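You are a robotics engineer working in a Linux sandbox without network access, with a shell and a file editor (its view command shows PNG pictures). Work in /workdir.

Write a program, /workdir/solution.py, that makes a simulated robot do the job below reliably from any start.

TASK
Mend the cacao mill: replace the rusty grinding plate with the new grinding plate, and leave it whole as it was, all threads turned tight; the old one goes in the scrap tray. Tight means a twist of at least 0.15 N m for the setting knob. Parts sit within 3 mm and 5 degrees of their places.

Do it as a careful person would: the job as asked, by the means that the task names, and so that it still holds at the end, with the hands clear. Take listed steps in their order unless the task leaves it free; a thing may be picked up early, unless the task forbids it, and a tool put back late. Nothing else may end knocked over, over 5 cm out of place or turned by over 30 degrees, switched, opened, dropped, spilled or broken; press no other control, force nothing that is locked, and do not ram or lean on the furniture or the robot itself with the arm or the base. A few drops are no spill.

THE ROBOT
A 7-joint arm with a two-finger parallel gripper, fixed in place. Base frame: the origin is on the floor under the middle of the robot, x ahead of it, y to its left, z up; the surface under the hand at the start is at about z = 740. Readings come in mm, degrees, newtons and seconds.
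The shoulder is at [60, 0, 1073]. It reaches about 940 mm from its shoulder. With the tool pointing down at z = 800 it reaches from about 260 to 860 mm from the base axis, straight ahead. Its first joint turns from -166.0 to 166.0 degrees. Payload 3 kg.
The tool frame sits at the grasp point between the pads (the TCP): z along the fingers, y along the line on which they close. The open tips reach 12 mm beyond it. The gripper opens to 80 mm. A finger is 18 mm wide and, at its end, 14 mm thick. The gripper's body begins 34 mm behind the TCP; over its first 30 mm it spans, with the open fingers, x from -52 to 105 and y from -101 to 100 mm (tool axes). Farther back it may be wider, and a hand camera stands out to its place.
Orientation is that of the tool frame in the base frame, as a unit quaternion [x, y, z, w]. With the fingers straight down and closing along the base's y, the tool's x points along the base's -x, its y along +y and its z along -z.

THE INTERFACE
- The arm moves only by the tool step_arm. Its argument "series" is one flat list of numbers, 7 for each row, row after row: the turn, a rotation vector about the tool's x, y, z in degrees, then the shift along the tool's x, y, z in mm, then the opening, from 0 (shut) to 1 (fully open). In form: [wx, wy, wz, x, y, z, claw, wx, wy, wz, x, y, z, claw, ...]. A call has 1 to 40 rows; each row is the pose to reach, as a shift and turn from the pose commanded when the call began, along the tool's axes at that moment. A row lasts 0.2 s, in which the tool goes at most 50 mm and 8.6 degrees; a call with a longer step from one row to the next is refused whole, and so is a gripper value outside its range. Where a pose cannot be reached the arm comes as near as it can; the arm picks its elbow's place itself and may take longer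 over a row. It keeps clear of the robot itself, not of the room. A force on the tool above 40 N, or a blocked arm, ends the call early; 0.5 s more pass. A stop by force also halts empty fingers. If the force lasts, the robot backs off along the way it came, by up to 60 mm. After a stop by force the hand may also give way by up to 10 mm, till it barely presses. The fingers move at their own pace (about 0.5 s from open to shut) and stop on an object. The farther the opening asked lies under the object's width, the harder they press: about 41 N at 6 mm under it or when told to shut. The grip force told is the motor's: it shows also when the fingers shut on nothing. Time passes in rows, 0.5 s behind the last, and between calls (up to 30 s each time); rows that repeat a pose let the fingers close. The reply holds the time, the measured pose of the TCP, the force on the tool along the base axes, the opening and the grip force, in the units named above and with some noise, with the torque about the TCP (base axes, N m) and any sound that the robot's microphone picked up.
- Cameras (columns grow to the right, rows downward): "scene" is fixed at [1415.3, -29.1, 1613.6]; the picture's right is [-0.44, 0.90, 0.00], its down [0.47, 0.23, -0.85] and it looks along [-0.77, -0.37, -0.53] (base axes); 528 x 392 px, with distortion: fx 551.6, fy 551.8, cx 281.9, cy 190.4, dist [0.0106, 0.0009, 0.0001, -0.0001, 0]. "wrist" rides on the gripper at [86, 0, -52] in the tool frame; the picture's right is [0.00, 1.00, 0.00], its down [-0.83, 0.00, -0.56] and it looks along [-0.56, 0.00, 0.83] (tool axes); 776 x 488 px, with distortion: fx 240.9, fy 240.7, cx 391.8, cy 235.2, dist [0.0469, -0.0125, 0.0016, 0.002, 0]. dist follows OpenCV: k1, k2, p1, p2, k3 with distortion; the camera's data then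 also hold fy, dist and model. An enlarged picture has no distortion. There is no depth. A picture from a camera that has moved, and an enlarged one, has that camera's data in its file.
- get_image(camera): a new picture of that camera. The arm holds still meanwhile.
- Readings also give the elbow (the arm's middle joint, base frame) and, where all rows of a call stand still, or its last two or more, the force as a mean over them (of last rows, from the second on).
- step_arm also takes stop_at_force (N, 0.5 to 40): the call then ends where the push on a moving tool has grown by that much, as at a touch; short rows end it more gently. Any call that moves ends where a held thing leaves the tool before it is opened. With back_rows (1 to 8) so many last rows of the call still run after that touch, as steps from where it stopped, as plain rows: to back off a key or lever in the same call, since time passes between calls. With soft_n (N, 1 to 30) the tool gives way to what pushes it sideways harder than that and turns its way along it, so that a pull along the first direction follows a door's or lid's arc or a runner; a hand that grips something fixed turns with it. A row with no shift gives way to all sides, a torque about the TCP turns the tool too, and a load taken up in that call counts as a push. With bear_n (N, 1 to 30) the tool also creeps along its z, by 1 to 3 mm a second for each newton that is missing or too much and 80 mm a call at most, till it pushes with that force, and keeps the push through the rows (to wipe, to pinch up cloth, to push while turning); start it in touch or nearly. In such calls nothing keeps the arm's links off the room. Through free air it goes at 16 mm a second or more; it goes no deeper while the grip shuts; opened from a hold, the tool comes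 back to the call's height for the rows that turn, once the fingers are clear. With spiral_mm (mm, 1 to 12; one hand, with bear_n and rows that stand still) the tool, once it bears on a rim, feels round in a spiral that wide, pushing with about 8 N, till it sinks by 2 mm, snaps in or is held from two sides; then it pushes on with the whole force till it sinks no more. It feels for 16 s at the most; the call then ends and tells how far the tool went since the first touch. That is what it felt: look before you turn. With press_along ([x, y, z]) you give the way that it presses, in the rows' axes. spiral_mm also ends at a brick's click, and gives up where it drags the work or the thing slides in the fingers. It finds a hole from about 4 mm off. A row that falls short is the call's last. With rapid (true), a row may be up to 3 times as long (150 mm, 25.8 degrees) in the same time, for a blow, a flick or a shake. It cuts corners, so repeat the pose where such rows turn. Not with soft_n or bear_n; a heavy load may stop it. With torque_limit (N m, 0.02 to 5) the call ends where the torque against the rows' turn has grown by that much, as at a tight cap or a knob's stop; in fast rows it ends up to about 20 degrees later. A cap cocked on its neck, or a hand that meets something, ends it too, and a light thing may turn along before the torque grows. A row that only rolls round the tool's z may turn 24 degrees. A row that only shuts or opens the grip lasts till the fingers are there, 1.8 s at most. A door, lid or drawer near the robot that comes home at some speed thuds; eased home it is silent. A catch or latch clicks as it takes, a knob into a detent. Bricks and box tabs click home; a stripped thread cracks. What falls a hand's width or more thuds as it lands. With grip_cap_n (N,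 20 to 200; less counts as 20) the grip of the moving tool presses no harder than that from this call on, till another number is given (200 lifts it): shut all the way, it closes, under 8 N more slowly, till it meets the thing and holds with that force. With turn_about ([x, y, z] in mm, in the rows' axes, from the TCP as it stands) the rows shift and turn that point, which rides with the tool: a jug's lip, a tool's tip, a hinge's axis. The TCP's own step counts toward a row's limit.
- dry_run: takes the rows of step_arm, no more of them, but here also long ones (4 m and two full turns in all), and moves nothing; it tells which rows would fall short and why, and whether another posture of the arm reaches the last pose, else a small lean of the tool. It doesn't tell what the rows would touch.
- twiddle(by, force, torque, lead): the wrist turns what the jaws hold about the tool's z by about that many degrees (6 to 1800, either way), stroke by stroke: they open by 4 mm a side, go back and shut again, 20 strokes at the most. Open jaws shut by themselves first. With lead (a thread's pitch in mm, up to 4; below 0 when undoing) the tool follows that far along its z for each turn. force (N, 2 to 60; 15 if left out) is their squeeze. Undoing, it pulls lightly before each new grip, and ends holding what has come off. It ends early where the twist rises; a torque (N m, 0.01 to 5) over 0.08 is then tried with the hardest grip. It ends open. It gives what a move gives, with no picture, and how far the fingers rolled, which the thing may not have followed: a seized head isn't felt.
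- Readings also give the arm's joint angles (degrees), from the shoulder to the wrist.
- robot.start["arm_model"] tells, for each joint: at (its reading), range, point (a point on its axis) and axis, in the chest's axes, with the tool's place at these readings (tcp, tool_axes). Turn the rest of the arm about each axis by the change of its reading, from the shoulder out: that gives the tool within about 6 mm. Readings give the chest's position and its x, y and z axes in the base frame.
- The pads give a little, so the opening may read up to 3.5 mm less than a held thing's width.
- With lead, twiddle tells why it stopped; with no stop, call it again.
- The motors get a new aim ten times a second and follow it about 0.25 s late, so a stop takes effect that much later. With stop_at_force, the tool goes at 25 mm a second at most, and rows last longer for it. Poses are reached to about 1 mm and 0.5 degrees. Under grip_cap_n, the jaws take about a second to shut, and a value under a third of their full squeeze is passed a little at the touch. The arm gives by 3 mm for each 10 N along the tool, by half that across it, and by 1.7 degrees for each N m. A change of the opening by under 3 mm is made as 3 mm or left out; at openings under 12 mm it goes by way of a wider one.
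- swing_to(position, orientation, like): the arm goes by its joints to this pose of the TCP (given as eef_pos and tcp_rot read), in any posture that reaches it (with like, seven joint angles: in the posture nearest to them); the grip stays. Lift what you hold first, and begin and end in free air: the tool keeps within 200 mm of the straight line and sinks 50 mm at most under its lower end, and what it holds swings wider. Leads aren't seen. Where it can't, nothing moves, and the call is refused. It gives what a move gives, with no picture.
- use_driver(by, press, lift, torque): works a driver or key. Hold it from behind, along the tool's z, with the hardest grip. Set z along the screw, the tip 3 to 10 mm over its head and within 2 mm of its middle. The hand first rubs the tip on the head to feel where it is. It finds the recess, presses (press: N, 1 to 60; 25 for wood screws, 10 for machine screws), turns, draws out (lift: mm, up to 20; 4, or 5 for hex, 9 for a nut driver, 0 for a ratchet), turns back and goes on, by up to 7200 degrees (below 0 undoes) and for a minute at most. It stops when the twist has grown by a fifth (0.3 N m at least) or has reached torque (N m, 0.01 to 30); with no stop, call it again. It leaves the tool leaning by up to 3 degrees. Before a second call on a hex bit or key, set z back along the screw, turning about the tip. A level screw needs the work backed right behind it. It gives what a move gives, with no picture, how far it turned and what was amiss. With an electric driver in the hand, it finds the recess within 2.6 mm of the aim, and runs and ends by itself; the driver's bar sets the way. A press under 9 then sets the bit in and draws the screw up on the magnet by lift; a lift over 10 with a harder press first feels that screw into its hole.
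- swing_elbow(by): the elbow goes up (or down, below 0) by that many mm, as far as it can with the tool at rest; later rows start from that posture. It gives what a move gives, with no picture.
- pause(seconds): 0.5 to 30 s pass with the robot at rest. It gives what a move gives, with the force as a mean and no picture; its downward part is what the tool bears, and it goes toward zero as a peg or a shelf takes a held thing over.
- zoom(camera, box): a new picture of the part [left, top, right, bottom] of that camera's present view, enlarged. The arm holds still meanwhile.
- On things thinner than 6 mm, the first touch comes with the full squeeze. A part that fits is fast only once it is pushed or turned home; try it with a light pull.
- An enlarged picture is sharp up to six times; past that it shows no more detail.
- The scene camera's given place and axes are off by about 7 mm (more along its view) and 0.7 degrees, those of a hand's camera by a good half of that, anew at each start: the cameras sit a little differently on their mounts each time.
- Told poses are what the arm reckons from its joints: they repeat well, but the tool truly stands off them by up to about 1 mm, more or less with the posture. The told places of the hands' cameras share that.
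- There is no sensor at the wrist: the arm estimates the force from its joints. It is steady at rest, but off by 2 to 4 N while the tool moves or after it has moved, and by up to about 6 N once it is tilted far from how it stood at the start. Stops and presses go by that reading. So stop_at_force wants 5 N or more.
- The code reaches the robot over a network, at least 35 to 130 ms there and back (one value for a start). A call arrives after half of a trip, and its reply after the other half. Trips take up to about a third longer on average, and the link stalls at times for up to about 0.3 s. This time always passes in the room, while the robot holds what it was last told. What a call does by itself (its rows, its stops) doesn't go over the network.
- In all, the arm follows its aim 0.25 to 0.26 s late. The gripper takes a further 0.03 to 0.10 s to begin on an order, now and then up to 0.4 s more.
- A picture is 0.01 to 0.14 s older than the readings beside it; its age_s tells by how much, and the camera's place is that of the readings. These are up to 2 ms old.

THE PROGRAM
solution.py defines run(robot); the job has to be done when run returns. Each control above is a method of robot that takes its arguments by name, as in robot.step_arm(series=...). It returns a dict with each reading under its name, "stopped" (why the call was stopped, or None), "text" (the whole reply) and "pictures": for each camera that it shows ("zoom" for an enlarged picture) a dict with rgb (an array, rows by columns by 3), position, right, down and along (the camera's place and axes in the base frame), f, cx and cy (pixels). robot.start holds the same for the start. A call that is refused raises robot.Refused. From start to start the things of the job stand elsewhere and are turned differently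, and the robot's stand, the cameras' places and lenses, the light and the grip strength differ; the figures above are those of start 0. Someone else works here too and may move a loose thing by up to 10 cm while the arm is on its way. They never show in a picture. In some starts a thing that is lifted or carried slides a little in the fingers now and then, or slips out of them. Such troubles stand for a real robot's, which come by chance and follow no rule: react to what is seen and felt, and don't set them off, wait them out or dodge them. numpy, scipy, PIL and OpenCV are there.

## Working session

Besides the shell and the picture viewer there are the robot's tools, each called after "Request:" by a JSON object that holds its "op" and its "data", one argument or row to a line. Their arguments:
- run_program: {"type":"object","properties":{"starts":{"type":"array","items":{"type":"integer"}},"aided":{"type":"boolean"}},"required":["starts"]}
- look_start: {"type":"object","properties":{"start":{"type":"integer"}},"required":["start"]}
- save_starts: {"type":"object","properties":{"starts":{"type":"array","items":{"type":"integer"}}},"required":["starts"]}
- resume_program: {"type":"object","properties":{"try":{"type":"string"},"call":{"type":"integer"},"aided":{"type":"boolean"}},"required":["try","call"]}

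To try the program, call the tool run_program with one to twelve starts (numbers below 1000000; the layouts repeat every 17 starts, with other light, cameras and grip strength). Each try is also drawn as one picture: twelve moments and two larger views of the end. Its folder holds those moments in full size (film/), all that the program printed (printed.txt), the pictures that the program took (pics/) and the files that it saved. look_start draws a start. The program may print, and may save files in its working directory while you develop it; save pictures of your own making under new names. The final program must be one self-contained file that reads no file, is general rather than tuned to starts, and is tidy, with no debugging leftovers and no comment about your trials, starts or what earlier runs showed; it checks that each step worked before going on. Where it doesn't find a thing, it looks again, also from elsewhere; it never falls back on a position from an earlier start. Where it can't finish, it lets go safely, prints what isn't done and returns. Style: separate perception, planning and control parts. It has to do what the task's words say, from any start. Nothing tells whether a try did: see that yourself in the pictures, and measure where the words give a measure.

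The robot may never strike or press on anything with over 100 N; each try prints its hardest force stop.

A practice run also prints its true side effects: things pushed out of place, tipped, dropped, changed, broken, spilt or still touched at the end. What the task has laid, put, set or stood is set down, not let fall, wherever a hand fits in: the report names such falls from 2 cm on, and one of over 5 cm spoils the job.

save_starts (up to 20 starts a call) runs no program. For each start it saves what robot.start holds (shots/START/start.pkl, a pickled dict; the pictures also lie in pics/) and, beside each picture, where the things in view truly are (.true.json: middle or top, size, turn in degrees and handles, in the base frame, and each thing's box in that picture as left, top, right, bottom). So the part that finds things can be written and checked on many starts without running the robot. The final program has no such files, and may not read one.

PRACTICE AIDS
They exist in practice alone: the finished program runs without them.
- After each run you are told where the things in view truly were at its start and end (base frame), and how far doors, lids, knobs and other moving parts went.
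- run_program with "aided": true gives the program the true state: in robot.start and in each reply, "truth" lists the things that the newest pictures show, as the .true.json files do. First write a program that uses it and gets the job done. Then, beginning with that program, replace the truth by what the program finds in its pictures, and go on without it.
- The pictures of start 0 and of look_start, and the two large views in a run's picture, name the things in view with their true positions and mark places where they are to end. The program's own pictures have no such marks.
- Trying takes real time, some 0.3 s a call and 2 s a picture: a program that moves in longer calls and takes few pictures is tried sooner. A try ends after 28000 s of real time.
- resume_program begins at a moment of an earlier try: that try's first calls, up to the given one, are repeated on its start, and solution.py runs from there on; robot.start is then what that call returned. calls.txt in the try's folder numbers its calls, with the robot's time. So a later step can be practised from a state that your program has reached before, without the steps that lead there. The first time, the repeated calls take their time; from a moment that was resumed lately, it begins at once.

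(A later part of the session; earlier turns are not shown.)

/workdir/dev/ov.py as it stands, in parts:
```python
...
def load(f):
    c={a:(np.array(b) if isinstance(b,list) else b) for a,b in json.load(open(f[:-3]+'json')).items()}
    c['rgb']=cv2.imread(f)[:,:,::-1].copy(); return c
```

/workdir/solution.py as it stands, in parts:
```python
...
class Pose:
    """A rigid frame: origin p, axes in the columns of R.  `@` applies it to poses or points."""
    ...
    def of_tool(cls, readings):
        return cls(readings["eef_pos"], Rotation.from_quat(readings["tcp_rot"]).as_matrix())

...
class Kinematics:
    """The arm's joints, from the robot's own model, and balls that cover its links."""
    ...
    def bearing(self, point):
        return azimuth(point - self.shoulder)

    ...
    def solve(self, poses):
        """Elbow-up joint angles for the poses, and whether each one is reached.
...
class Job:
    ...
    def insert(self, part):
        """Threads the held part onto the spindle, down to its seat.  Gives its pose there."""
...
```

```bash
cd /workdir; sed -n 128,180p dev/src/30_planning.py; cat dev/src/40_control.py
```

```text
    gap = np.full(centres.shape[:-1], 1e3)
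    for obstacle in obstacles:
        gap = np.minimum(gap, obstacle.distance(centres) - radii)
    return gap.min(axis=-1)


def hand_gaps(poses, balls, obstacles):
    return clearance(np.array([pose @ balls[:, :3] for pose in poses]), balls[:, 3], obstacles)


def cheapest(options, costs, purpose):
    if not np.isfinite(costs).any():
        raise NoWay(f"no clear way to {purpose}")
    return options[int(np.argmin(costs))]


class Planner:
    """Chooses grips, viewpoints, parking places and routes that are in reach and clear."""

    HAND_GAP, ARM_GAP, ROUTE_GAP = 3.0, 20.0, 22.0
    LEANS = (-45, 30)       # how far the hand may lean when it sets a part down
    AWKWARD = 12.0          # the cost from which a plate is better laid down and taken afresh

    def __init__(self, kinematics, bench):
        self.kinematics, self.bench = kinematics, bench

    # --- Costs ---

    def arm_gaps(self, joints):
        obstacles = [*self.bench.obstacles(), self.bench.table]
        return clearance(self.kinematics.balls(joints), self.kinematics.ball_radii, obstacles)

    def costs(self, options, opening=FULL_OPENING, ignore=(), least_gap=HAND_GAP):
        """The cost of each option, a list of tool poses that all have to be taken."""
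        poses = [pose for option in options for pose in option]
        joints, reached = self.kinematics.solve(poses)
        hand = hand_gaps(poses, hand_balls(opening), self.bench.obstacles(ignore))
        arm = self.arm_gaps(joints)
        cost = self.kinematics.strain(joints) + 20 / np.clip(hand, 1, 40) + excess(45 - arm, 12)
        cost[~reached | (hand < least_gap) | (arm < self.ARM_GAP)] = np.inf
        ends = np.cumsum([len(option) for option in options])
        return np.array([part.max() for part in np.split(cost, ends[:-1])])

    def elbow_sags(self, joints, pose):
        """Whether the arm has come near something that it would clear better with its elbow up."""
        gap, planned = self.arm_gaps(np.vstack([joints, self.kinematics.solve([pose])[0]]))
        return gap < min(90, planned - 8)

    def effort(self, poses, others):
        """A small cost for turning the hand between each pose and its counterpart, or one pose."""
        yaw = self.kinematics.wound_yaw
        others = itertools.repeat(others) if isinstance(others, Pose) else others
        return np.array([abs(yaw(a) - yaw(b)) / 180 for a, b in zip(poses, others)])
# =================================================================================================
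# Control
# =================================================================================================

class Arm:
    """Moves the tool and works the fingers, and keeps the newest readings."""

    TOUCH, BEARING = 5.0, 8.0       # forces

    def __init__(self, robot):
        self.robot = robot
        self.held = self.hold = None    # the part in the fingers, and its pose in the tool frame
        self.read(robot.start)
        self.aim, self.aim_opening = self.pose, FULL_OPENING    # what is commanded

    def read(self, reply):
        self.pose = Pose.of_tool(reply)
        self.joints = np.array(reply["joint angles"], float)
        self.force = np.array(reply.get("mean force") or reply["ft_force"], float)
        self.opening = reply["opening"]
        self.stopped = reply["stopped"]
        if self.held and self.opening < 0.6 * self.held.width:
            part, self.held, self.aim = self.held, None, self.pose
            raise Slipped(part, self.pose @ self.hold)

    def follow(self, poses, **options):
        """Runs through the poses, one for a row.  Tells whether the last one was reached."""
        while poses:
            rows = self.rows(poses[:40])
            self.read(self.robot.step_arm(series=np.ravel(rows).tolist(), **options))
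            self.aim, poses = poses[len(rows) - 1], poses[len(rows):]
            if self.stopped or self.aim.distance_to(self.pose) > 8:
                self.aim = self.pose
                return False
            # Rows count from the commanded pose, which is not told: in free air, the measured
            # one keeps the reckoning of it from drifting.
            if np.linalg.norm(self.force) < 7 and not options:
                self.aim = self.aim.toward(self.pose, 0.3)
        return True

    def rows(self, poses):
        """The rows for as many of the poses as one call can take."""
        back, claw, rows = self.aim.inverse(), np.clip(self.aim_opening / FULL_OPENING, 0, 1), []
        for pose in poses:
            change = back @ pose
            twist = Rotation.from_matrix(change.R).as_rotvec(degrees=True)
            if rows and np.linalg.norm(twist) > 120:
                break
            rows.append([*twist, *change.p, claw])
        return rows

    def line(self, goal, step=12.0, **options):
        """A straight move, `step` mm for a row."""
        count = math.ceil(max(1, self.aim.distance_to(goal) / step, self.aim.angle_to(goal) / 5))
        poses = [self.aim.toward(goal, (k + 1) / count) for k in range(count)]
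        return self.follow(poses + [goal], **options)

    def rise(self, by, step=12.0):
        self.line(self.aim.raised(by), step)

    def settle(self, goal):
        """Trims the aim till the measured pose is at the goal."""
        for _ in range(5):
            self.line(goal)
            if goal.distance_to(self.pose) < 0.45 and goal.angle_to(self.pose) < 0.3:
                break

    def feel(self, goal, step=2.0):
        """Moves toward the goal till something is in the way.  Tells whether it got there."""
        for _ in range(8):
            before = self.pose
            if self.line(goal, step, stop_at_force=self.TOUCH):
                return True
            if before.distance_to(self.pose) < 1.0:     # else the force reading may have wandered
                break
        return False

    def height_over(self, pose):
        return self.pose.p[2] - pose.p[2]

    def spiral(self, width):
        """Presses straight down and feels round for a hole."""
        down = (self.aim.R.T @ -UP).tolist()
        self.follow([self.aim] * 10, bear_n=self.BEARING, spiral_mm=width, press_along=down)
        self.aim = self.pose

    def roll(self, by):
        """Turns the upright hand about its own axis, anticlockwise as seen from above."""
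        count = math.ceil(abs(by) / 20) + 1
        poses = [self.aim.spun(-by * (k + 1) / count) for k in range(count)]
        self.follow(poses + poses[-1:])

    def raise_elbow(self):
        with contextlib.suppress(self.robot.Refused):
            self.read(self.robot.swing_elbow(by=60))

    def jaws(self, opening):
        """Sets the fingers that wide, which lets go of what they held."""
        self.held, self.aim_opening = None, opening
        self.follow([self.aim] * 4)

    def shut(self):
        self.jaws(0.0)

    def twiddle(self, **options):
        """Turns what is between the fingers, stroke by stroke.  Tells why it ended early."""
        reply = self.robot.twiddle(**options)
        self.read(reply)
        self.aim = self.pose
        self.aim_opening = 0.0 if reply["finger_force"] > 5 else self.opening
        return self.stopped or ""
```

```bash
cd /workdir; sed -n 1,300p dev/src/50_task.py
```

```text
# =================================================================================================
# The job
# =================================================================================================

class Job:
    """Takes the mill apart and puts it together again, checking each step."""

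    TRIES = 8
    KNOB_TWIST = 0.3        # twice what counts as tight
    KNOB_SQUEEZE = 30.0
    DRAG = 1.6              # how far the tightening knob takes the crank round with it
    CENTRAL = 1.2           # how far the hopper may be off the runner, which has play of its own

    def __init__(self, robot):
        self.robot, self.bench, self.arm = robot, Bench(), Arm(robot)
        self.kinematics = Kinematics(robot.start)
        self.planner = Planner(self.kinematics, self.bench)
        self.eyes = Eyes(robot, self.arm, self.bench)
        self.lost = None    # a part that has to be looked for before anything else
        self.pinches = 3    # the tries that are left for centring the hopper
        self.swings = itertools.cycle((None, 0, 45, -90, 135, -180))
        self.steps = [
            ("find the mill, the tray and the new plate", self.survey),
            ("unscrew the setting knob", lambda: self.take_off(KNOB)),
            ("take off the crank", lambda: self.take_off(CRANK)),
            ("take off the runner and hopper", lambda: self.take_off(RUNNER)),
            ("put the rusty plate in the scrap tray", self.scrap),
            ("fit the new plate", lambda: self.put_on(NEW_PLATE)),
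            ("fit the runner and hopper", self.fit_runner),
            ("fit the crank", lambda: self.put_on(CRANK)),
            ("screw the setting knob tight", self.screw_on),
            ("see that the rusty plate is still in the tray", self.review),
        ]

    def mend(self):
        while self.steps:
            name, step = self.steps[0]
            self.persist(step)
            print("Done:", name)
            del self.steps[0]

    def persist(self, step):
        """Takes a step up again, from what is then seen, after a slip or another setback."""
        for _ in range(self.TRIES):
            try:
                self.recover()
                return step()
            except (Trouble, self.robot.Refused) as trouble:
                print("Setback:", trouble)
                if isinstance(trouble, Slipped):
                    self.lose(trouble.part, trouble.pose)
                elif not self.arm.held:
                    self.lost = self.lost or next(iter(self.bench.fallen), None)
                self.back_off()
        raise Trouble("too many setbacks")

    def lose(self, part, pose):
        """Notes that a part has left the fingers at a pose, and has to be looked for."""
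        self.bench.note(part, self.bench.rests(part, Pose.level(pose.p, pose.yaw))[0])
        self.bench.fallen.add(part)
        self.lost = part

    def recover(self):
        """Looks for the part that has been lost from sight, if there is one."""
        if self.lost:
            self.find(self.lost)
            self.lost = None

    def give_up(self):
        """Sets down what is held, on a free spot or else right below, and takes the hand clear."""
        for action in (self.park, self.let_go):
                if self.arm.held:
                    action()
            self.back_off()

    # --- The steps ---

    def survey(self):
        bench, eyes = self.bench, self.eyes
        eyes.mount = Pose()
        self.unwind()
        self.sight_mill()
        self.close_in()
        views = self.calibrate()
        self.overlook()
        views.append(eyes.wide())
        self.note_mill(views[-1], bench.where[STAND])
        bench.board = board_edges(views, bench.where[STAND])
        self.note_crank()
        self.find(TRAY)
        self.find(NEW_PLATE)

    def take_off(self, part):
        self.fetch(part)
        self.park()

    def scrap(self):
        """Lays the rusty plate in the tray, which is looked at again from right above it."""
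        arm, bench = self.arm, self.bench
        if bench.lies_in_tray(OLD_PLATE):
            return
        self.fetch(OLD_PLATE)
        for _ in range(4):
            tray = bench.where[TRAY]
            place = self.planner.tray_place(arm.pose, arm.hold)
            if place is None:
                self.park()
                raise Trouble("the rusty plate needs a new grip to reach the tray")
            self.carry(place)
            self.keep_track(TRAY, slack=12)
            if tray.is_near(bench.where[TRAY], 8, 8):
                self.set_down(place.shifted(bench.where[TRAY].p - tray.p), TRAY_OPENING)
                break
        if not bench.lies_in_tray(OLD_PLATE):
            raise Trouble("the rusty plate does not lie in the tray")

    def put_on(self, part):
        bench = self.bench
        if not bench.is_seated(part):
            self.fetch(part, bench.seats(part))
            self.release(part, self.insert(part))
        if not bench.is_seated(part):
            raise Trouble(f"the {part.name} does not sit in its place")

    def fit_runner(self):
        """Puts the runner on, and sees to it that the hopper sits straight and central on it."""
        arm, bench = self.arm, self.bench
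        for attempt in range(self.TRIES):
            if arm.held:
                self.put_on(RUNNER)
            elif RUNNER in bench.fallen or bench.where[RUNNER].tilt > UPRIGHT:
                self.take_off(RUNNER)
            hopper, runner = self.sight_hopper(), bench.where[RUNNER]
            off = apart(hopper.p, runner.p) if hopper.tilt < 4 else np.inf
            if self.pinches and bench.is_seated(RUNNER) and self.CENTRAL < off < 3.5:
                self.centre_hopper()
            elif off < (2.5 if attempt or bench.on_spindle(runner) else 1.5):
                if bench.is_seated(RUNNER):
                    return
                self.put_on(RUNNER)
            elif bench.on_spindle(runner):
                self.take_off(RUNNER)
            else:
                self.straighten(hopper)
        raise Trouble("the hopper sits askew")

    def screw_on(self):
        arm, bench = self.arm, self.bench
        self.fetch(KNOB, bench.seats(KNOB))
        at = self.insert(KNOB)
        arm.jaws(KNOB.opening)
        bench.note(KNOB, at)
        tight = self.turn_knob(1, until="torque asked", torque=self.KNOB_TWIST)
        self.release(KNOB, bench.where[KNOB])
        if not (tight and bench.is_seated(KNOB)):
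            raise Trouble("the setting knob did not screw home")

    def review(self):
        """Sees that the rusty plate has not been moved out of the tray, and ends clear of all."""
        if not self.arm.held:
            self.overlook()
            self.keep_track(TRAY, slack=12)
            self.keep_track(OLD_PLATE)
        self.scrap()
        self.overlook()

    # --- Looking ---

    def sight_mill(self):
        """Finds the mill roughly: with the fixed camera, or else with the hand looking about."""
        level = self.bench.level
        centres = grid(level * UP, 1000, 12)
        for swing in itertools.islice(self.swings, 6):
            if swing:
                ahead = np.clip(self.kinematics.bearing(self.arm.pose.p) + swing, -140, 140)
                self.travel(Pose.hand(520 * heading(ahead) + (level + 430) * UP, ahead, -20))
            view = self.eyes.scene() if swing is None else self.eyes.wide()
            mill = spot_mill(view, centres)
            if mill:
                return self.note_mill(view, mill)
        raise Trouble("the mill is not in sight")

    def close_in(self):
        """Looks at the mill from side after side, till it and the leaflet are made out."""
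        bench, eyes = self.bench, self.eyes
        used, seen = [], False
        while len(used) < 5 and not (seen and LEAFLET in bench.where):
            used.append(self.overlook(used))
            view = eyes.wide()
            mill = spot_mill(view, grid(bench.where[STAND].p, 200, 6), least=0.25)
            if mill:
                self.note_mill(view, mill)
                eyes.cast = view.cast
                seen = eyes.confirm(STAND, slack=12)
        if not seen:
            raise Trouble("the mill is not where it seemed to be")

    def note_mill(self, view, mill):
        """Notes the mill with all its parts, and the leaflet beside it, as a picture shows them."""
        bench = self.bench
        view.cast = colour_cast(view, mill)
        bench.note(STAND, mill)
        bench.crank_turn = spot_crank_turn(view, mill)
        bench.where.pop(RUNNER, None)
        for part in (OLD_PLATE, RUNNER, CRANK, KNOB):
            bench.note(part, bench.seats(part)[0])
        self.eyes.note(LEAFLET, spot_leaflet(view, mill, bench.where.get(LEAFLET)))

    def note_crank(self):
        """Measures how the crank stands, so that it can be left the same way."""
        bench = self.bench
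        self.find(CRANK)
        bench.crank_turn = bench.where[CRANK].yaw - bench.where[STAND].yaw
        if abs(wrap(bench.crank_turn, 90)) < 3:     # square with the stand, as far as can be seen
            bench.crank_turn -= wrap(bench.crank_turn, 90)
        bench.note(RUNNER, bench.seats(RUNNER)[0])
        bench.crank_turn += self.DRAG

    def overlook(self, used=()):
        """Goes to where the whole board is in sight, and gives that pose."""
        leaflet = self.bench.where.get(LEAFLET)
        [pose] = self.planner.viewpoints(
            self.bench.where[STAND].p, 430, 1, self.arm.pose, used, leans=(-20, -10, 0),
            facing=leaflet.yaw - 90 if leaflet else None)
        self.travel(pose)
        return pose

    def calibrate(self):
        """Finds how the hand's camera truly sits.  Gives the wide views taken on the way."""
        bench, eyes = self.bench, self.eyes
        stand, close, wide = bench.where[STAND], [], []
        for pose in self.planner.viewpoints(stand.p, 270, 4, self.arm.pose):
            self.travel(pose)
            wide.append(eyes.wide())
            close.append(eyes.close(STAND, stand, 10))
        mount, stand, support = fit_mount(close, stand, bench.obstacles(ignore=(STAND,)))
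        if support < 0.5:
            raise Trouble("the views of the mill's stand don't agree")
        eyes.mount, bench.level = mount, stand.p[2]
        bench.note(STAND, stand)
        for view in wide:
            view.camera = view.camera @ mount
        return wide

    def keep_track(self, thing, **options):
        if not self.eyes.confirm(thing, **options):
            self.find(thing)

    def check_mill(self):
        """Looks where the mill is.  Where the held crank hides the stand, the hopper tells."""
        if self.eyes.confirm(STAND):
            return
        hopper = self.arm.held is CRANK and self.eyes.hopper(self.bench.where[RUNNER])
        if not hopper or apart(hopper.p, self.bench.where[STAND].p) > 4:
            self.find(STAND)

    def sight_hopper(self):
        """The hopper's pose, from a close look at it and the runner."""
        arm, bench, used = self.arm, self.bench, []
        for attempt in range(3):
            if attempt or apart(arm.pose.p, bench.where[RUNNER].p) > 30:
                rim = bench.where[RUNNER] @ (0, 0, HOPPER.grip_height)
                used += self.planner.viewpoints(rim, 170, 1, arm.pose, used)
                self.travel(used[-1])
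            self.keep_track(RUNNER)
            hopper = self.eyes.hopper(bench.where[RUNNER])
            if hopper:
                return hopper
        raise Trouble("the hopper is not on the runner")

    def find(self, thing):
        """Looks for a thing where it was last, then all over the board: from here and elsewhere."""
        arm, bench = self.arm, self.bench
        everywhere = (bench.where[STAND].p, 560)
        looks = [(*everywhere, None)]       # centre, radius, and the distance to look from
        if thing in bench.where:
            last_place = np.r_[bench.where[thing].p[:2], bench.level]
            near = (last_place, 230 if thing in bench.fallen else 170)
            looks = [(*near, None), (*near, 260), (*near, 260)]
        used, loaded = [arm.pose], arm.held is not None
        for centre, radius, distance in looks + [(*everywhere, 430)] * 4:
            if distance:
                distance += 50 if loaded else 0
                with contextlib.suppress(NoWay):
                    used += self.planner.viewpoints(centre, distance, 1, arm.pose, used,
                                                    loaded=loaded)
                    self.travel(used[-1])
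            if self.eyes.search(thing, centre, radius):
                return
        if thing.blobs:
            bench.fallen.add(thing)
        raise Trouble(f"the {thing.name} is not to be found")

    # --- Moving about ---

    @property
    def hand_yaw(self):
        """The hand's yaw, counted along the last joint's travel."""
```

View /workdir/runs/073_start624/film.png

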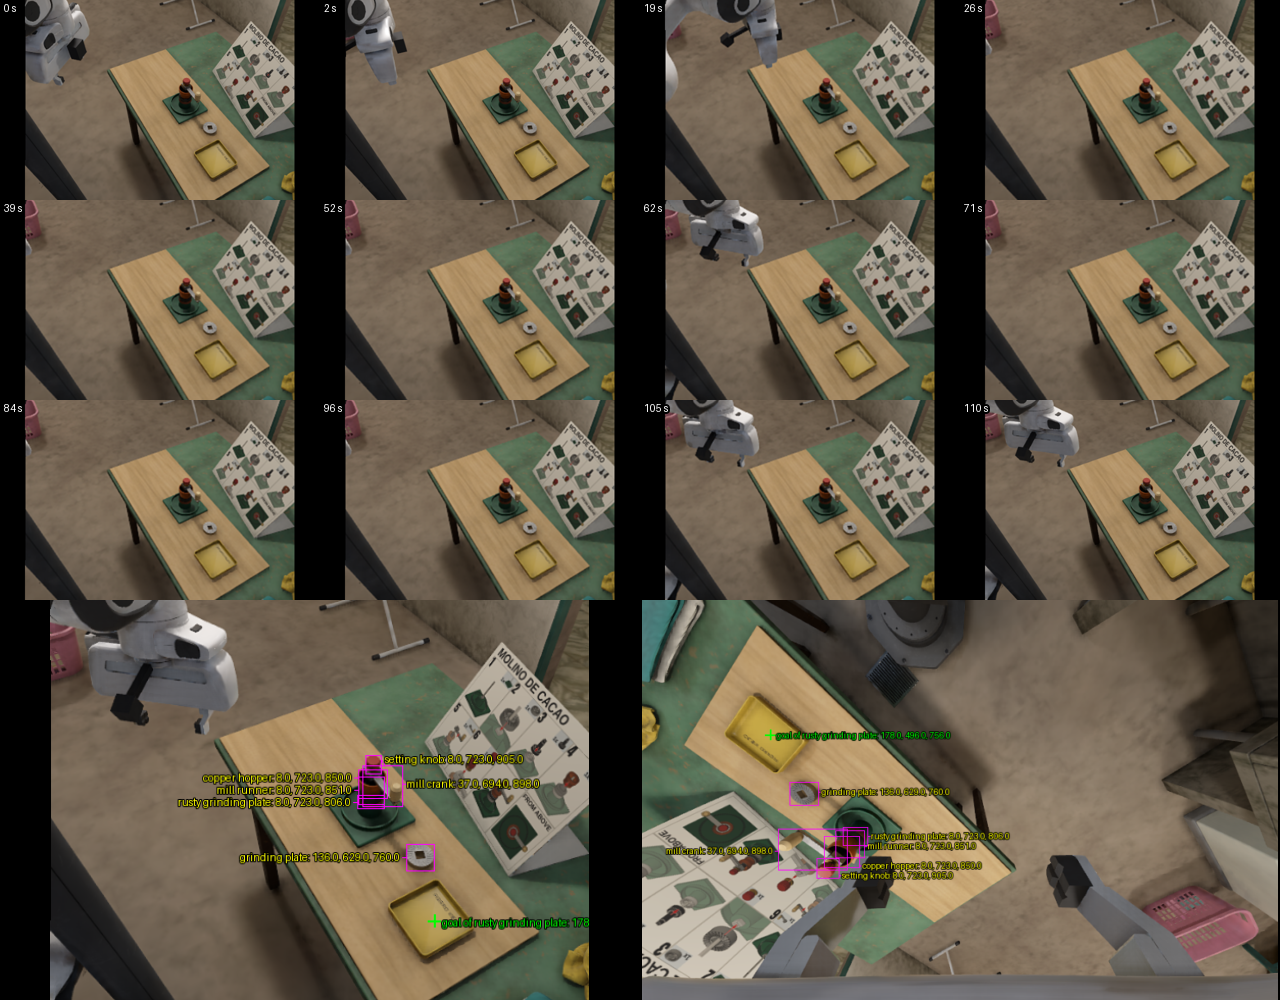

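```bash
cd /workdir; sed -n 296,400p dev/src/50_task.py; cat dev/build.sh; ls dev; cat dev/firstroute.py
```

```text
    # --- Moving about ---

    @property
    def hand_yaw(self):
        """The hand's yaw, counted along the last joint's travel."""
        about = self.kinematics.bearing(self.arm.pose.p) - self.arm.joints[6]
        return about + wrap(self.arm.aim.hand_angles[0] - about)

    def unwind(self):
        """Turns the hand, in free air, back from the end of the last joint's travel."""
        off = self.hand_yaw - self.kinematics.middle_yaw(self.arm.pose.p)
        if abs(off) > 145:
            self.arm.roll(math.copysign(135, off) - off)

    def travel(self, goal):
        arm = self.arm
        balls = hand_balls(max(arm.opening, arm.aim_opening))
        if arm.held:
            load = np.array(arm.held.balls, float)
            balls = np.vstack([balls, np.c_[arm.hold @ load[:, :3], load[:, 3]]])
        if not arm.follow(self.planner.route(arm.aim, self.hand_yaw, goal, balls) + [goal]):
            raise Trouble(f"the arm did not get through ({arm.stopped or 'it fell short'})")
        if self.planner.elbow_sags(arm.joints, goal):
            arm.raise_elbow()

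    def carry(self, place):
        """Brings the held part over a place."""
        hand = place @ self.arm.hold.inverse()
        self.travel(hand.raised(self.bench.headroom(self.arm.held, place)))

    def back_off(self):
        """Takes the hand straight up, clear of the spindle and of what lies on the board."""
        arm, bench = self.arm, self.bench
        if not arm.held:
            arm.jaws(max(arm.opening, TRAY_OPENING))
        lowest = (arm.pose @ arm.hold).p[2] if arm.held else arm.pose.p[2] - 15
        near_mill = STAND in bench.where and apart(arm.pose.p, bench.where[STAND].p) < 70
        clear = bench.level + (SPINDLE_TOP + 25 if near_mill else 60)
        try:
            arm.rise(max(clear - lowest, 0), step=8)
        except Slipped as slip:
            self.lose(slip.part, slip.pose)
            self.back_off()

    # --- Taking parts up ---

    def fetch(self, part, seats=()):
        """Gets a part into the fingers; with `seats`, in a grip that lets it go onto one."""
        arm, bench, laid = self.arm, self.bench, []
        for _ in range(10):
            if arm.held:
                return
            if bench.is_toppled(part):
                self.stand_up()
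                continue
            at = bench.where[part]
            at_mill = seats or bench.on_spindle(at)
            grip = self.planner.grip(part, arm.pose, seats, len(laid)) if at_mill else None
            if grip:
                if self.approach(part, grip, part.opening):
                    self.lift(part)
            elif self.approach(part, self.planner.any_grip(part, at), part.opening - 10):
                self.lift(part)
                if seats:
                    self.park(avoid=laid if part is NEW_PLATE else ())
                    laid.append(bench.where[part])
        raise Trouble(f"the {part.name} could not be taken")

    def approach(self, part, grip, opening):
        """Brings the open fingers round a part.  Tells whether it lay where it was expected."""
        arm, bench = self.arm, self.bench
        above = grip.raised(bench.headroom(part, bench.where[part]))
        arm.aim_opening = opening
        self.travel(above)
        grip = self.correct_grip(part, grip, above, any_turn=True)
        if grip is None:
            return False
        arm.line(grip.raised(25))
        if not arm.feel(grip, 3) and arm.height_over(grip) > 3:
            if not bench.is_toppled(part) or arm.height_over(grip) > 12:
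                raise Trouble(f"something keeps the fingers from the {part.name}")
            grip = grip.raised(arm.height_over(grip) + 2)   # the hopper is wide enough for that
        arm.settle(grip)
        if part not in bench.fallen:
            grip = self.correct_grip(part, grip, above)
            if grip is None:
                return False
            arm.settle(grip)
        return True

    def correct_grip(self, part, grip, above, any_turn=False):
        """The grip, shifted to where the part is seen now; None if it has to be planned anew."""
        bench, before = self.bench, self.bench.where[part]
        if not self.eyes.confirm(part, any_turn=any_turn):
            self.arm.line(above)
            if bench.on_spindle(before):
                self.keep_track(STAND)
            self.find(part)
            return None
        motion = bench.where[part] @ before.inverse()
        if grip.distance_to(motion @ grip) > 5 or before.angle_to(bench.where[part]) > 8:
            self.arm.line(above)
            return None
        yaw, lean, _ = grip.hand_angles
        return Pose.hand(motion @ grip.p, yaw + motion.yaw, lean)
cd /workdir; cat dev/src/*.py > solution.py; [ "$1" = dev ] && cat dev/hook.py >> solution.py; python -c "import solution" ; rm -f trace.txt; wc -l solution.py
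LT.pkl
base.py
brief.py
build.sh
build_aided.sh
bundle.py
cal.pkl
cal2.pkl
creep.py
ed.py
firstroute.py
hook.py
hook_pinch.py
hop.py
hopoff.py
hopoff2.py
inject.py
last.sh
logs.py
margin.py
mkleaf.py
mock.py
mockall.sh
mont.py
moves.py
ov.py
parktest.py
pv.py
replay.py
shp.py
solution_065.py
src
src_052
src_054
src_061
src_063
src_070
src_before_tumble
src_tumble0
stub.py
t213.py
tfall.py
tleaf.py
tprof.py
tr.py
zs.py
"""is the mill spotted and a first route found, on every saved start?"""
import sys,pickle,glob,numpy as np
from multiprocessing import Pool
sys.dont_write_bytecode=True; sys.path.insert(0,'/workdir'); import solution as S
def one(f):
    st=pickle.load(open(f,'rb')); n=int(f.split('/')[-2])
    class R:
        start=st
        class Refused(Exception): pass
        def get_image(s,camera): return st
    j=S.Job(R()); a=j.arm; log=[]
    def follow(poses,**o): a.pose=a.aim=poses[-1]; log.append(len(poses)); return True
    roll=a.roll
    def rolled(by): roll(by); a.joints[6]-=by; log.append('roll %.0f'%by)
    a.follow,a.roll,a.raise_elbow=follow,rolled,lambda:None
    try:
        j.unwind(); j.sight_mill(); j.overlook(); res='ok'
    except S.Trouble as e: res='TROUBLE %s'%e
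    return n,res,log
if __name__=='__main__':
    fs=[f for f in glob.glob('/workdir/shots/*/start.pkl') if int(f.split('/')[-2])>=int(sys.argv[1])]
    with Pool(2) as P: out=sorted(P.map(one,fs))
    print(len(out),'starts,',sum(r=='ok' for _,r,_ in out),'ok')
    for o in out:
        if o[1]!='ok' or len(o[2])>1: print(o)
```

```bash
cd /workdir; cp solution.py dev/solution_073.py; cp -r dev/src dev/src_073; cat dev/hook.py | head -80; cat > dev/starts.py <<'E'
import sys,pickle,glob,numpy as np
sys.dont_write_bytecode=True; sys.path.insert(0,'/workdir'); import solution as S
np.set_printoptions(precision=0,suppress=True,linewidth=200)
out=[]
for f in glob.glob('/workdir/shots/*/start.pkl'):
    st=pickle.load(open(f,'rb')); n=int(f.split('/')[-2])
    k=S.Kinematics(st); p=S.Pose.of_tool(st)
    out.append((n%17,n,np.array(st['eef_pos']),np.array(st['joint angles']),k.solve([p])[0][0],round(k.bearing(p.p)),k.low,k.high,np.array(st['pictures']['scene']['position'])))
for o in sorted(out,key=lambda o:o[:2]): print(*o[:6],o[8])
print(out[0][6],out[0][7])
E
python dev/starts.py
```

```text
# ---- development hook: logs only ----
import pickle, time, traceback, sys
np.set_printoptions(suppress=True, precision=1, linewidth=200)
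TN = {KNOB: 'setting knob', CRANK: 'mill crank', RUNNER: 'mill runner', OLD_PLATE: 'rusty grinding plate', NEW_PLATE: 'grinding plate', TRAY: 'scrap tray', STAND: 'cacao mill stand'}
TN[HOPPER] = 'copper hopper'
TC = {HOPPER: (0, 0, 36), KNOB: (0, 0, 12), CRANK: (39.5, 0, 23), RUNNER: (0, 0, 37.5), OLD_PLATE: (0, 0, 8), NEW_PLATE: (0, 0, 8), TRAY: (0, 0, 10), STAND: (0, 0, 78)}
_T = {}; _t = [0]; _LOG = []; _sup = [0]; _job = []; _F = open('trace.txt', 'w')
def _p(*a): print('%6.1f' % _t[0], *a, file=_F, flush=True)
def _err(th, P):
    t = _T.get(TN.get(th))
    if P is None: return 'NONE' + (' true %s yaw %s tilt %s' % (t['centre'], t['yaw'], t['tilt']) if t else '')
    if not t: return '%s yaw %.0f tilt %.0f' % (P.p, P.yaw, P.tilt)
    return 'err %s yaw %.1f tilt %.0f/%.0f' % (P @ TC[th] - t['centre'], wrap(P.yaw - t['yaw'], th.symmetry or 1e-9), P.tilt, t['tilt'])
def _wrap(cls, name, after=None, before=None):
    f = getattr(cls, name)
    def g(s, *a, **k):
        if before: before(s, *a, **k)
        r = f(s, *a, **k)
        if after: after(s, r, *a, **k)
        return r
    setattr(cls, name, g)
def _read(s, rep):
    _t[0] = rep['t']
    for t in rep.get('truth', []): _T[t['name']] = t
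    extra = [l for l in rep.get('text', '').split('\n') if any(w in l for w in ('sound', 'heard', 'leant', 'blocked', 'thud', 'crack'))]
    if (rep['stopped'] and 'as much as was asked' not in rep['stopped'] and 'it sank' not in rep['stopped'] and 'come off' not in rep['stopped'] and 'torque asked' not in rep['stopped']) or extra: _p('   !!', rep['stopped'], extra, rep['eef_pos'], rep['ft_force'], rep['joint angles'])
_wrap(Arm, 'read', before=_read)
def _view(s, r, picture, **k):
    pic = dict(picture); pic['rgb'] = cv2.imencode('.png', pic['rgb'][:, :, ::-1])[1]
    _LOG.append(dict(tag='t%.0f' % _t[0], pic=pic, truth=dict(_T), p=s.arm.pose.p, R=s.arm.pose.R, opening=s.arm.opening, mount=(s.mount.p, s.mount.R), cast=s.cast,
                     where={t.name: (P.p, P.R) for t, P in s.bench.where.items()}, held=s.arm.held and (s.arm.held.name, s.arm.hold.p, s.arm.hold.R), board=s.bench.board, level=s.bench.level))
_wrap(Eyes, 'view', _view)
_wrap(Fit, '__init__', lambda s, r, *a, **k: _sup.append(s.support))
def _s(): m = max(_sup); _sup[:] = [0]; return 'sup %.2f #%d' % (m, len(_LOG) - 1)
_wrap(Eyes, 'measure', lambda s, r, th, *a, **k: _p('  measure', th.name, _err(th, r), _s()), lambda *a, **k: _s())
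_wrap(Eyes, 'measure_fallen', lambda s, r, th, *a, **k: _p('  fallen', k, th.name, _err(th, r), _s()), lambda *a, **k: _s())
_wrap(Eyes, 'held_part', lambda s, r: _p('  held', s.arm.held.name, _err(s.arm.held, r and s.arm.pose @ r), r and ('slid', r @ (0, 0, 15) - s.arm.hold @ (0, 0, 15), round(r.angle_to(s.arm.hold), 1)), _s()), lambda *a, **k: _s())
_wrap(Eyes, 'is_bare', lambda s, r, *a: r or _p('  NOT BARE', _s()))
_wrap(Arm, 'twiddle', lambda s, r, **k: _p('  twiddle', k['by'], r, s.pose.p, s.force, s.joints.round()))
_wrap(Arm, 'spiral', lambda s, r, *a: _p('  spiral', s.pose.p, s.stopped))
_wrap(Arm, 'shut', lambda s, r: _p('  shut', s.opening, s.force))
_wrap(Arm, 'feel', lambda s, r, g, *a: _p('  feel', r, s.pose.p - g.p, s.force))
_wrap(Job, 'travel', lambda s, r, g: _p('  at', s.arm.pose.p, s.arm.pose.hand_angles.round(), 'q', s.arm.joints.round(), 'gap %d' % s.planner.arm_gaps(s.arm.joints[None])[0]))
_wrap(Job, 'calibrate', lambda s, r: _p('calibrated', s.eyes.mount.p, Rotation.from_matrix(s.eyes.mount.R).as_rotvec(degrees=True), _err(STAND, s.bench.where[STAND]), s.bench.level, _sup[-1]))
_wrap(Job, 'note_mill', lambda s, r, v, m: _p('mill', m.p, round(m.yaw), 'crank', round(s.bench.crank_turn), 'leaflet', LEAFLET in s.bench.where and (s.bench.where[LEAFLET].p, round(s.bench.where[LEAFLET].yaw)), np.array(v.cast) * 100))
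for _n in ('find', 'fetch', 'insert', 'park', 'back_off'): _wrap(Job, _n, before=lambda s, *a, _n=_n, **k: _p(_n.upper(), getattr(a[0], 'name', '') if a else ''))
_wrap(Trouble, '__init__', lambda s, r, *a: _p('TROUBLE', a))
INJECT = {}
_BY = {t.name: t for t in (*TN, LEAFLET)}
_follow = Arm.follow
def _dropping(s, poses, **o):
    """lets the held part fall on the way, as a test of the recovery"""
    drops = INJECT.get('drops', []); caller = sys._getframe(1).f_code.co_name; poses = list(poses)
    if drops and s.held and s.held.name == drops[0][0] and caller == 'travel':
        name, skip, radius = drops[0]; axis = _job[0].bench.where[STAND].p
        d = [apart((P @ s.hold).p, axis) for P in poses]
        hit = [k for k in range(len(d)) if (d[k] >= radius if d[0] < d[-1] else d[k] <= radius)]
        if skip: drops[0] = (name, skip - 1, radius)
        elif hit:
            drops.pop(0); part, hold = s.held, s.hold; k = hit[0]
            if k: _follow(s, poses[:k])
            goal = poses[k]
            if k and abs(d[k] - d[k - 1]) > 1: goal = poses[k - 1].toward(poses[k], (radius - d[k - 1]) / (d[k] - d[k - 1]))
            _follow(s, [goal] * 2); s.held = None; s.aim_opening = part.opening; _follow(s, [goal] * 5)
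            _p('DROPPED', name, (s.pose @ hold).p - axis); s.aim_opening = 0; _follow(s, [s.aim] * 3)
            raise Slipped(part, s.pose @ hold)
    return _follow(s, poses, **o)
Arm.follow = _dropping
_init = Job.__init__
def _restore(s, robot):
    now = robot.start; e = INJECT.get('entry')
    if e: robot.start = dict(INJECT['start']); robot.start['pictures'] = {'wrist': dict(INJECT['start']['pictures']['wrist'], rgb=np.zeros((488, 776, 3), np.uint8))}
    _init(s, robot); _job.append(s)
    if e:
        if 'eef_pos' not in now: now = robot.pause(seconds=0.5)
        s.arm.read(now); s.arm.aim = s.arm.pose; s.arm.aim_opening = 0 if e['held'] else s.arm.opening
        b = s.bench; b.where = {_BY[n]: Pose(*P) for n, P in e['where'].items()}; b.board, b.level, b.crank_turn = e['board'], e['level'], INJECT['crank_turn']
        s.eyes.mount, s.eyes.cast = Pose(*e['mount']), e['cast']
0 0 [ 274. -436. 1129.] [-61. -13.  -3. 124.  -1.  68. -63.] [-64. -13.  -0. 124.   0.  68. -64.] -64 [1415.  -29. 1614.]
0 306 [  71. -376. 1142.] [-86. -33.  -2. 140.  -1.  73. -87.] [-88. -33.  -0. 140.   0.  73. -88.] -88 [1406.  324. 2038.]
0 323 [ 550.  -53. 1197.] [ -4. -13.  -2. 114.  -0.  79.  -6.] [ -6. -13.   0. 114.  -0.  79.  -6.] -6 [-171. -260. 1580.]
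0 340 [ 392. -287. 1168.] [-10. -25. -26. 127. -11.  76. -31.] [-41. -22.   0. 127.  -0.  75. -41.] -41 [-206. -228. 1426.]
0 357 [ 292. -418. 1115.] [-59. -14.  -2. 127.  -0.  66. -61.] [-61. -14.  -0. 127.   0.  66. -61.] -61 [ 915. -140. 1648.]
1 1 [ 489.  202. 1174.] [ 24. -16.   1. 121.   0.  75.  25.] [ 25. -16.   0. 121.  -0.  75.  25.] 25 [1462. 1109. 2069.]
1 307 [ 448.  150. 1200.] [ 18. -26.   2. 126.   1.  80.  20.] [ 21. -26.  -0. 126.   0.  80.  21.] 21 [ 982.  815. 1556.]
1 324 [ 290.  434. 1158.] [ 62. -13.   0. 120.   0.  73.  62.] [ 62. -13.   0. 120.  -0.  73.  62.] 62 [1150. 1181. 1690.]
1 341 [ 393.  208. 1150.] [ 30. -30.   1. 137.   1.  73.  31.] [ 32. -30.   0. 137.  -0.  73.  32.] 32 [1100. -231. 1542.]
1 358 [ 405.  384. 1158.] [ 48.  -8.   0. 115.   0.  73.  48.] [ 48.  -8.   0. 115.  -0.  73.  48.] 48 [1167.  776. 1482.]
2 2 [ 443. -146. 1136.] [-19. -27.  -1. 136.  -1.  71. -20.] [-21. -27.  -0. 136.   0.  71. -21.] -21 [-150.  277. 1410.]
2 308 [ 546. -110. 1143.] [ -6. -11.  -6. 120.  -1.  71. -12.] [-13. -11.  -0. 120.   0.  71. -13.] -13 [ 956. -224. 1643.]
2 325 [ 369.  277. 1099.] [ 41. -24.   1. 140.   0.  65.  42.] [ 42. -24.  -0. 140.   0.  65.  42.] 42 [1047. -675. 1561.]
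2 342 [ 299.  443. 1146.] [ 60. -10.   2. 119.   0.  71.  61.] [ 62. -10.   0. 119.  -0.  71.  62.] 62 [ 758. -164. 1654.]
2 359 [ 168.  444. 1132.] [ 76. -18.   1. 129.   0.  69.  76.] [ 76. -18.   0. 129.  -0.  69.  76.] 76 [ 802. -677. 1660.]
3 3 [ 357. -206. 1198.] [-27. -36.  -6. 134.  -4.  82. -31.] [-35. -36.  -0. 134.   0.  82. -35.] -35 [ 855.  882. 1782.]
3 309 [ 395.   18. 1184.] [  1. -41.   2. 139.   1.  82.   2.] [  3. -41.  -0. 139.   0.  82.   3.] 3 [ 697.  608. 1587.]
3 326 [ 391.  303. 1133.] [ 41. -20.   1. 130.   0.  69.  42.] [ 42. -20.   0. 130.  -0.  69.  42.] 42 [ 696.  808. 1458.]
3 343 [ 452.  126. 1132.] [ 17. -26.   0. 136.   0.  70.  18.] [ 18. -26.   0. 136.  -0.  70.  18.] 18 [ 729.  743. 1923.]
4 4 [ 483.  281. 1124.] [ 33.  -9.   1. 121.   0.  68.  33.] [ 34.  -9.   0. 121.  -0.  68.  34.] 34 [ 826.  754. 1526.]
4 310 [ 483.  254. 1158.] [ 30. -12.   1. 119.   0.  73.  31.] [ 31. -12.   0. 119.  -0.  73.  31.] 31 [ 928. 1047. 1682.]
4 327 [ 440.  -61. 1188.] [ -6. -32.  -3. 132.  -2.  79.  -8.] [ -9. -32.  -0. 132.   0.  79.  -9.] -9 [1077. 1304. 1934.]
4 344 [ 450. -229. 1108.] [  3. -21. -30. 132. -11.  67. -21.] [-30. -18.  -0. 133.   0.  66. -30.] -30 [ 797.  573. 1678.]
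5 5 [ 218.  459. 1110.] [ 71. -12.   0. 126.   0.  66.  71.] [ 71. -12.   0. 126.  -0.  66.  71.] 71 [ 113. 1047. 1510.]
5 311 [ 383.  278. 1122.] [ 40. -23.   1. 135.   0.  68.  40.] [ 41. -23.   0. 135.  -0.  68.  41.] 41 [ 117.  990. 1555.]
5 328 [ 386.  169. 1190.] [ 22. -35.   4. 134.   2.  81.  25.] [ 27. -35.   0. 134.  -0.  81.  27.] 27 [  54. 1072. 1416.]
5 345 [ 471.   43. 1203.] [  3. -26.   2. 126.   1.  80.   5.] [  6. -26.  -0. 126.   0.  80.   6.] 6 [-142. 1297. 1604.]
6 6 [ 374.    1. 1144.] [  5. -45.  -4. 148.  -3.  78.   3.] [  0. -45.   0. 148.   0.  78.   0.] 0 [1859.  227. 1992.]
6 312 [ 337.  313. 1103.] [ 53. -24.  -4. 139.  -2.  65.  50.] [ 48. -24.  -0. 139.   0.  65.  48.] 48 [ 301. 1377. 1642.]
6 329 [ 248.  417. 1156.] [ 76. -19.  -9. 126.  -3.  73.  68.] [ 66. -18.   0. 126.  -0.  73.  66.] 66 [1141.  455. 1675.]
6 346 [ 426.  -22. 1196.] [ -1. -35.  -2. 134.  -1.  81.  -2.] [ -3. -35.   0. 134.  -0.  81.  -3.] -3 [1665.  382. 1635.]
7 7 [ 372.   44. 1151.] [ 10. -45.  -2. 147.  -1.  78.   9.] [  8. -45.   0. 147.  -0.  78.   8.] 8 [-465.  734. 1590.]
7 313 [ 281.  484. 1118.] [ 64.  -4.   2. 117.   0.  68.  65.] [ 65.  -4.   0. 117.  -0.  68.  65.] 65 [ 736. -864. 1753.]
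7 330 [ 129.  401. 1164.] [ 77. -28.   2. 133.   1.  75.  79.] [ 80. -28.   0. 133.  -0.  75.  80.] 80 [ 723. -286. 1395.]
7 347 [ 352.  345. 1140.] [ 49. -19.   0. 129.   0.  70.  50.] [ 50. -19.   0. 129.  -0.  70.  50.] 50 [ 982. -560. 2080.]
8 8 [ 390.  249. 1110.] [ 36. -25.   1. 138.   0.  67.  37.] [ 37. -25.  -0. 138.   0.  67.  37.] 37 [-308.  622. 1673.]
8 110 [ 143.  452. 1124.] [ 79. -17.   1. 129.   0.  68.  79.] [ 80. -17.   0. 129.  -0.  68.  80.] 80 [-786.  910. 1576.]
8 314 [ 211.  437. 1204.] [ 75. -18.  -4. 118.  -1.  80.  72.] [ 71. -18.   0. 118.  -0.  80.  71.] 71 [-544.  614. 1388.]
8 331 [ 287.  481. 1152.] [ 64.  -5.   1. 113.   0.  73.  65.] [ 65.  -5.   0. 113.  -0.  73.  65.] 65 [-472.  670. 1490.]
8 348 [ 347.  266. 1097.] [ 62. -30. -17. 143.  -9.  66.  51.] [ 43. -29.   0. 144.  -0.  65.  43.] 43 [-273.  724. 1675.]
8 1708 [-133.  466. 1189.] [ 89. -11.  21. 113.   4.  78. 109.] [112. -10.  -0. 113.   0.  77. 112.] 113 [-354.  812. 1603.]
8 1725 [-122.  459. 1152.] [ 84. -13.  26. 120.   6.  72. 107.] [112. -12.   0. 120.  -0.  72. 112.] 112 [ 512.  102. 1614.]
8 1742 [ 186.  332. 1121.] [ 67. -37.   2. 146.   1.  71.  68.] [ 69. -37.  -0. 146.   0.  71.  69.] 69 [-361.  619. 1616.]
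8 1759 [ 278.  398. 1196.] [ 59. -19.   2. 121.   0.  79.  61.] [ 61. -19.   0. 121.  -0.  79.  61.] 61 [-793.  652. 1648.]
8 1776 [ 287.  253. 1170.] [ 60. -41.  -9. 141.  -6.  80.  54.] [ 48. -40.  -0. 141.   0.  79.  48.] 48 [-1120.   665.  1880.]
8 1793 [-160.  343. 1205.] [ 59. -44.  45. 125.  29.  90.  95.] [119. -28.   3. 127.   1.  81. 119.] 123 [-419.  760. 1631.]
9 9 [ 419. -149. 1186.] [-19. -31.  -3. 132.  -2.  79. -21.] [-23. -31.  -0. 132.   0.  79. -23.] -22 [ 914. 1132. 1593.]
9 213 [ 473.  -78. 1183.] [ -7. -25.  -3. 128.  -1.  77. -10.] [-11. -25.  -0. 128.   0.  77. -11.] -11 [ 741. 1135. 1633.]
9 315 [ 434.  239. 1194.] [ 31. -21.   2. 123.   1.  78.  32.] [ 33. -21.  -0. 123.   0.  78.  33.] 33 [ 940. 1102. 1670.]
9 332 [ 284.  328. 1141.] [ 78. -31. -19. 137. -10.  73.  64.] [ 56. -29.  -0. 137.   0.  72.  56.] 56 [ 830.  926. 1498.]
9 349 [ 332.  325. 1156.] [ 48. -25.   2. 132.   1.  73.  50.] [ 50. -25.   0. 131.  -0.  73.  50.] 50 [ 953. 1494. 1941.]
10 10 [ 410.  123. 1140.] [ 17. -34.   2. 141.   1.  73.  18.] [ 19. -34.  -0. 141.   0.  73.  19.] 19 [  76. 1000. 1626.]
10 316 [ 376.  109. 1180.] [ 14. -41.   4. 140.   3.  81.  16.] [ 19. -41.  -0. 140.   0.  81.  19.] 19 [ 290.  679. 1571.]
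10 333 [ 407.  322. 1140.] [ 41. -15.   1. 125.   0.  70.  42.] [ 43. -15.   0. 125.  -0.  70.  43.] 43 [ 209. -591. 1652.]
10 350 [ 481.   51. 1197.] [  4. -25.   2. 125.   1.  79.   6.] [  7. -25.  -0. 125.   0.  79.   7.] 7 [ 469.  647. 1645.]
11 11 [ 226. -485. 1173.] [-70.  -9.  -2. 114.  -0.  75. -71.] [-71.  -9.  -0. 114.   0.  75. -71.] -71 [1446. -199. 1826.]
11 300 [ 476. -241. 1112.] [ 12. -17. -38. 127. -11.  67. -21.] [-30. -13.  -0. 127.   0.  66. -30.] -30 [1223. -267. 1568.]
11 334 [ 304. -266. 1139.] [-32. -37. -13. 143.  -8.  74. -40.] [-48. -36.  -0. 143.   0.  73. -48.] -47 [1453.  100. 1664.]
11 351 [ 271. -320. 1163.] [-31. -34. -20. 136. -12.  77. -46.] [-57. -32.   0. 136.  -0.  76. -57.] -57 [1111. -165. 1632.]
12 12 [ 233.  419. 1190.] [ 68. -19.  -0. 122.  -0.  78.  68.] [ 68. -19.   0. 122.  -0.  78.  67.] 68 [-702.  763. 1852.]
12 301 [ 190.  382. 1135.] [ 69. -28.   2. 137.   1.  71.  70.] [ 71. -28.  -0. 137.   0.  71.  71.] 71 [-845.  837. 1675.]
12 335 [-220.  347. 1205.] [ 47. -51.  55. 118.  40.  96.  94.] [120. -21.   8. 121.   3.  80. 119.] 129 [-508.  668. 1672.]
12 352 [ -48.  426. 1134.] [ 65. -26.  34. 131.  15.  72.  91.] [104. -21.   0. 132.  -0.  70. 104.] 104 [-482.  835. 1551.]
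12 624 [-233.  402. 1205.] [ 32. -52.  63. 108.  45.  99.  90.] [122. -12.   4. 112.   1.  80. 119.] 126 [ 126.    3. 1639.]
12 1712 [ -13.  438. 1134.] [ 49. -29.  43. 130.  20.  73.  82.] [ 99. -20.  -0. 131.   0.  69.  99.] 99 [-863. 1018. 1561.]
12 1729 [ -17.  405. 1106.] [ 60. -32.  36. 139.  20.  69.  84.] [101. -25.   0. 139.  -0.  66. 101.] 101 [-519.  925. 1462.]
12 1746 [-144.  463. 1173.] [ 89. -11.  23. 115.   4.  75. 110.] [114. -10.  -0. 115.   0.  75. 114.] 114 [-839. 1025. 1601.]
12 1763 [-251.  324. 1183.] [ 66. -38.  52. 122.  29.  85. 108.] [121. -21.  11. 123.   4.  77. 119.] 134 [ 203. -149. 1519.]
12 1780 [ 328.  289. 1179.] [ 43. -30.   3. 132.   2.  78.  46.] [ 47. -30.   0. 132.  -0.  78.  47.] 47 [-717.  802. 1830.]
12 1797 [ 188.  420. 1148.] [ 71. -22.   2. 130.   1.  72.  72.] [ 73. -22.   0. 130.  -0.  72.  73.] 73 [-476.  722. 1588.]
12 1814 [  10.  473. 1144.] [ 48. -21.  42. 124.  15.  73.  84.] [ 96. -15.  -0. 124.   0.  71.  96.] 96 [-377.  843. 1636.]
12 1831 [-140.  380. 1205.] [ 52. -41.  48. 122.  29.  89.  91.] [118. -24.  -0. 123.   0.  80. 118.] 118 [  40.  -80. 1513.]
12 1848 [-302.  471. 1095.] [ 18. -45.  88. 103.  45.  82.  98.] [130.   7.  -2. 106.   0.  67. 119.] 128 [ -71. -104. 1522.]
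12 1865 [-106.  444. 1113.] [ 80. -16.  28. 128.   8.  67. 104.] [111. -14.   0. 128.  -0.  66. 111.] 111 [-418.  872. 1593.]
12 1882 [ 161.  435. 1118.] [ 76. -19.   1. 132.   0.  67.  77.] [ 77. -19.   0. 132.  -0.  67.  77.] 77 [-470.  918. 1522.]
12 1899 [ -82.  433. 1133.] [ 75. -21.  30. 129.  11.  70.  99.] [108. -18.   0. 129.  -0.  69. 108.] 108 [ 262.  -77. 1415.]
12 1916 [ 243.  420. 1179.] [ 67. -19.  -0. 123.  -0.  76.  66.] [ 66. -19.   0. 123.  -0.  76.  66.] 66 [-756. 1086. 1657.]
12 1933 [-322.  446. 1144.] [ 22. -44.  84.  99.  44.  88. 102.] [133.   5.  -2. 102.   0.  73. 119.] 131 [-709.  713. 1438.]
13 13 [ 258. -454. 1166.] [-64. -12.  -2. 118.  -0.  74. -66.] [-66. -12.  -0. 118.  -0.  74. -66.] -66 [1610.  392. 1804.]
13 115 [ 397.  -31. 1151.] [ -1. -41.  -3. 144.  -2.  77.  -3.] [ -5. -41.   0. 144.  -0.  77.  -5.] -5 [1224.  112. 1896.]
13 302 [  55. -491. 1096.] [-88. -11.  -2. 127.  -1.  64. -90.] [-91. -11.   0. 127.  -0.  64. -91.] -91 [1076.  -57. 1999.]
13 336 [ 251. -444. 1171.] [-64. -14.  -2. 119.  -0.  75. -66.] [-67. -14.   0. 119.  -0.  75. -67.] -67 [ 993. -187. 1641.]
13 353 [ 462. -267. 1136.] [ 12. -19. -42. 124. -13.  71. -23.] [-34. -14.  -0. 124.   0.  70. -34.] -34 [1090.  -52. 1481.]
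14 14 [ 419.  202. 1163.] [ 27. -27.   2. 132.   1.  75.  29.] [ 29. -27.   0. 132.  -0.  75.  29.] 29 [  37. -376. 1377.]
14 218 [ 486.   54. 1110.] [  7. -22.   0. 136.   0.  66.   7.] [  7. -22.   0. 136.  -0.  66.   7.] 7 [ 751.  921. 1677.]
14 303 [ 505.  -44. 1100.] [ -4. -19.  -2. 134.  -1.  64.  -5.] [ -6. -19.  -0. 134.   0.  64.  -6.] -6 [ 830.  494. 1588.]
14 320 [ 374.  146. 1164.] [ 20. -39.   4. 141.   2.  78.  22.] [ 25. -39.  -0. 141.  -0.  78.  25.] 25 [ -16. -247. 1399.]
14 337 [ 492.  150. 1129.] [ 18. -18.   1. 129.   0.  69.  19.] [ 19. -18.   0. 129.  -0.  69.  19.] 19 [ 805.  704. 1885.]
14 354 [ 462.   54. 1197.] [  4. -28.   2. 128.   1.  80.   6.] [  8. -28.   0. 128.  -0.  80.   8.] 8 [ 639.  554. 1575.]
15 15 [ 297. -352. 1191.] [-23. -28. -26. 126. -12.  80. -45.] [-56. -25.  -0. 126.   0.  78. -56.] -56 [1091. -146. 1580.]
15 304 [ 392. -101. 1106.] [-16. -38.  -1. 149.  -0.  69. -16.] [-17. -38.   0. 149.  -0.  69. -17.] -17 [1403.   98. 1728.]
15 321 [ 375. -294. 1168.] [-17. -26. -22. 128. -10.  76. -34.] [-43. -23.  -0. 129.   0.  75. -43.] -43 [1468.   67. 1596.]
15 338 [ 518.  -79. 1101.] [ -8. -16.  -2. 131.  -0.  64. -10.] [-10. -16.  -0. 131.   0.  64. -10.] -10 [1422.  158. 1684.]
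15 355 [ 258. -419. 1106.] [-63. -16.  -2. 131.  -0.  65. -64.] [-65. -16.  -0. 131.   0.  65. -65.] -65 [1764.  256. 1774.]
16 16 [ 402.   80. 1154.] [ 11. -38.   2. 142.   1.  76.  12.] [ 13. -38.   0. 142.  -0.  76.  13.] 13 [-504. -487. 1804.]
16 305 [ 461.  245. 1173.] [ 30. -16.   1. 121.   0.  75.  31.] [ 31. -16.  -0. 121.   0.  75.  31.] 31 [ 100. -362. 1393.]
16 322 [ 496. -235. 1165.] [ 15. -16. -39. 118. -10.  75. -20.] [-28. -12.  -0. 118.   0.  74. -28.] -28 [ 864.  941. 1604.]
16 339 [ 430.  250. 1188.] [ 32. -21.   2. 123.   0.  78.  34.] [ 34. -21.   0. 123.  -0.  78.  34.] 34 [ 780.  618. 1572.]
16 356 [ 422.  303. 1162.] [ 39. -16.   1. 123.   0.  73.  40.] [ 40. -16.   0. 123.  -0.  73.  40.] 40 [ -86. -605. 1636.]
[-164.  -99. -164.    6. -164.  -33. -209.] [164.  99. 164. 174. 164. 179. 119.]
```

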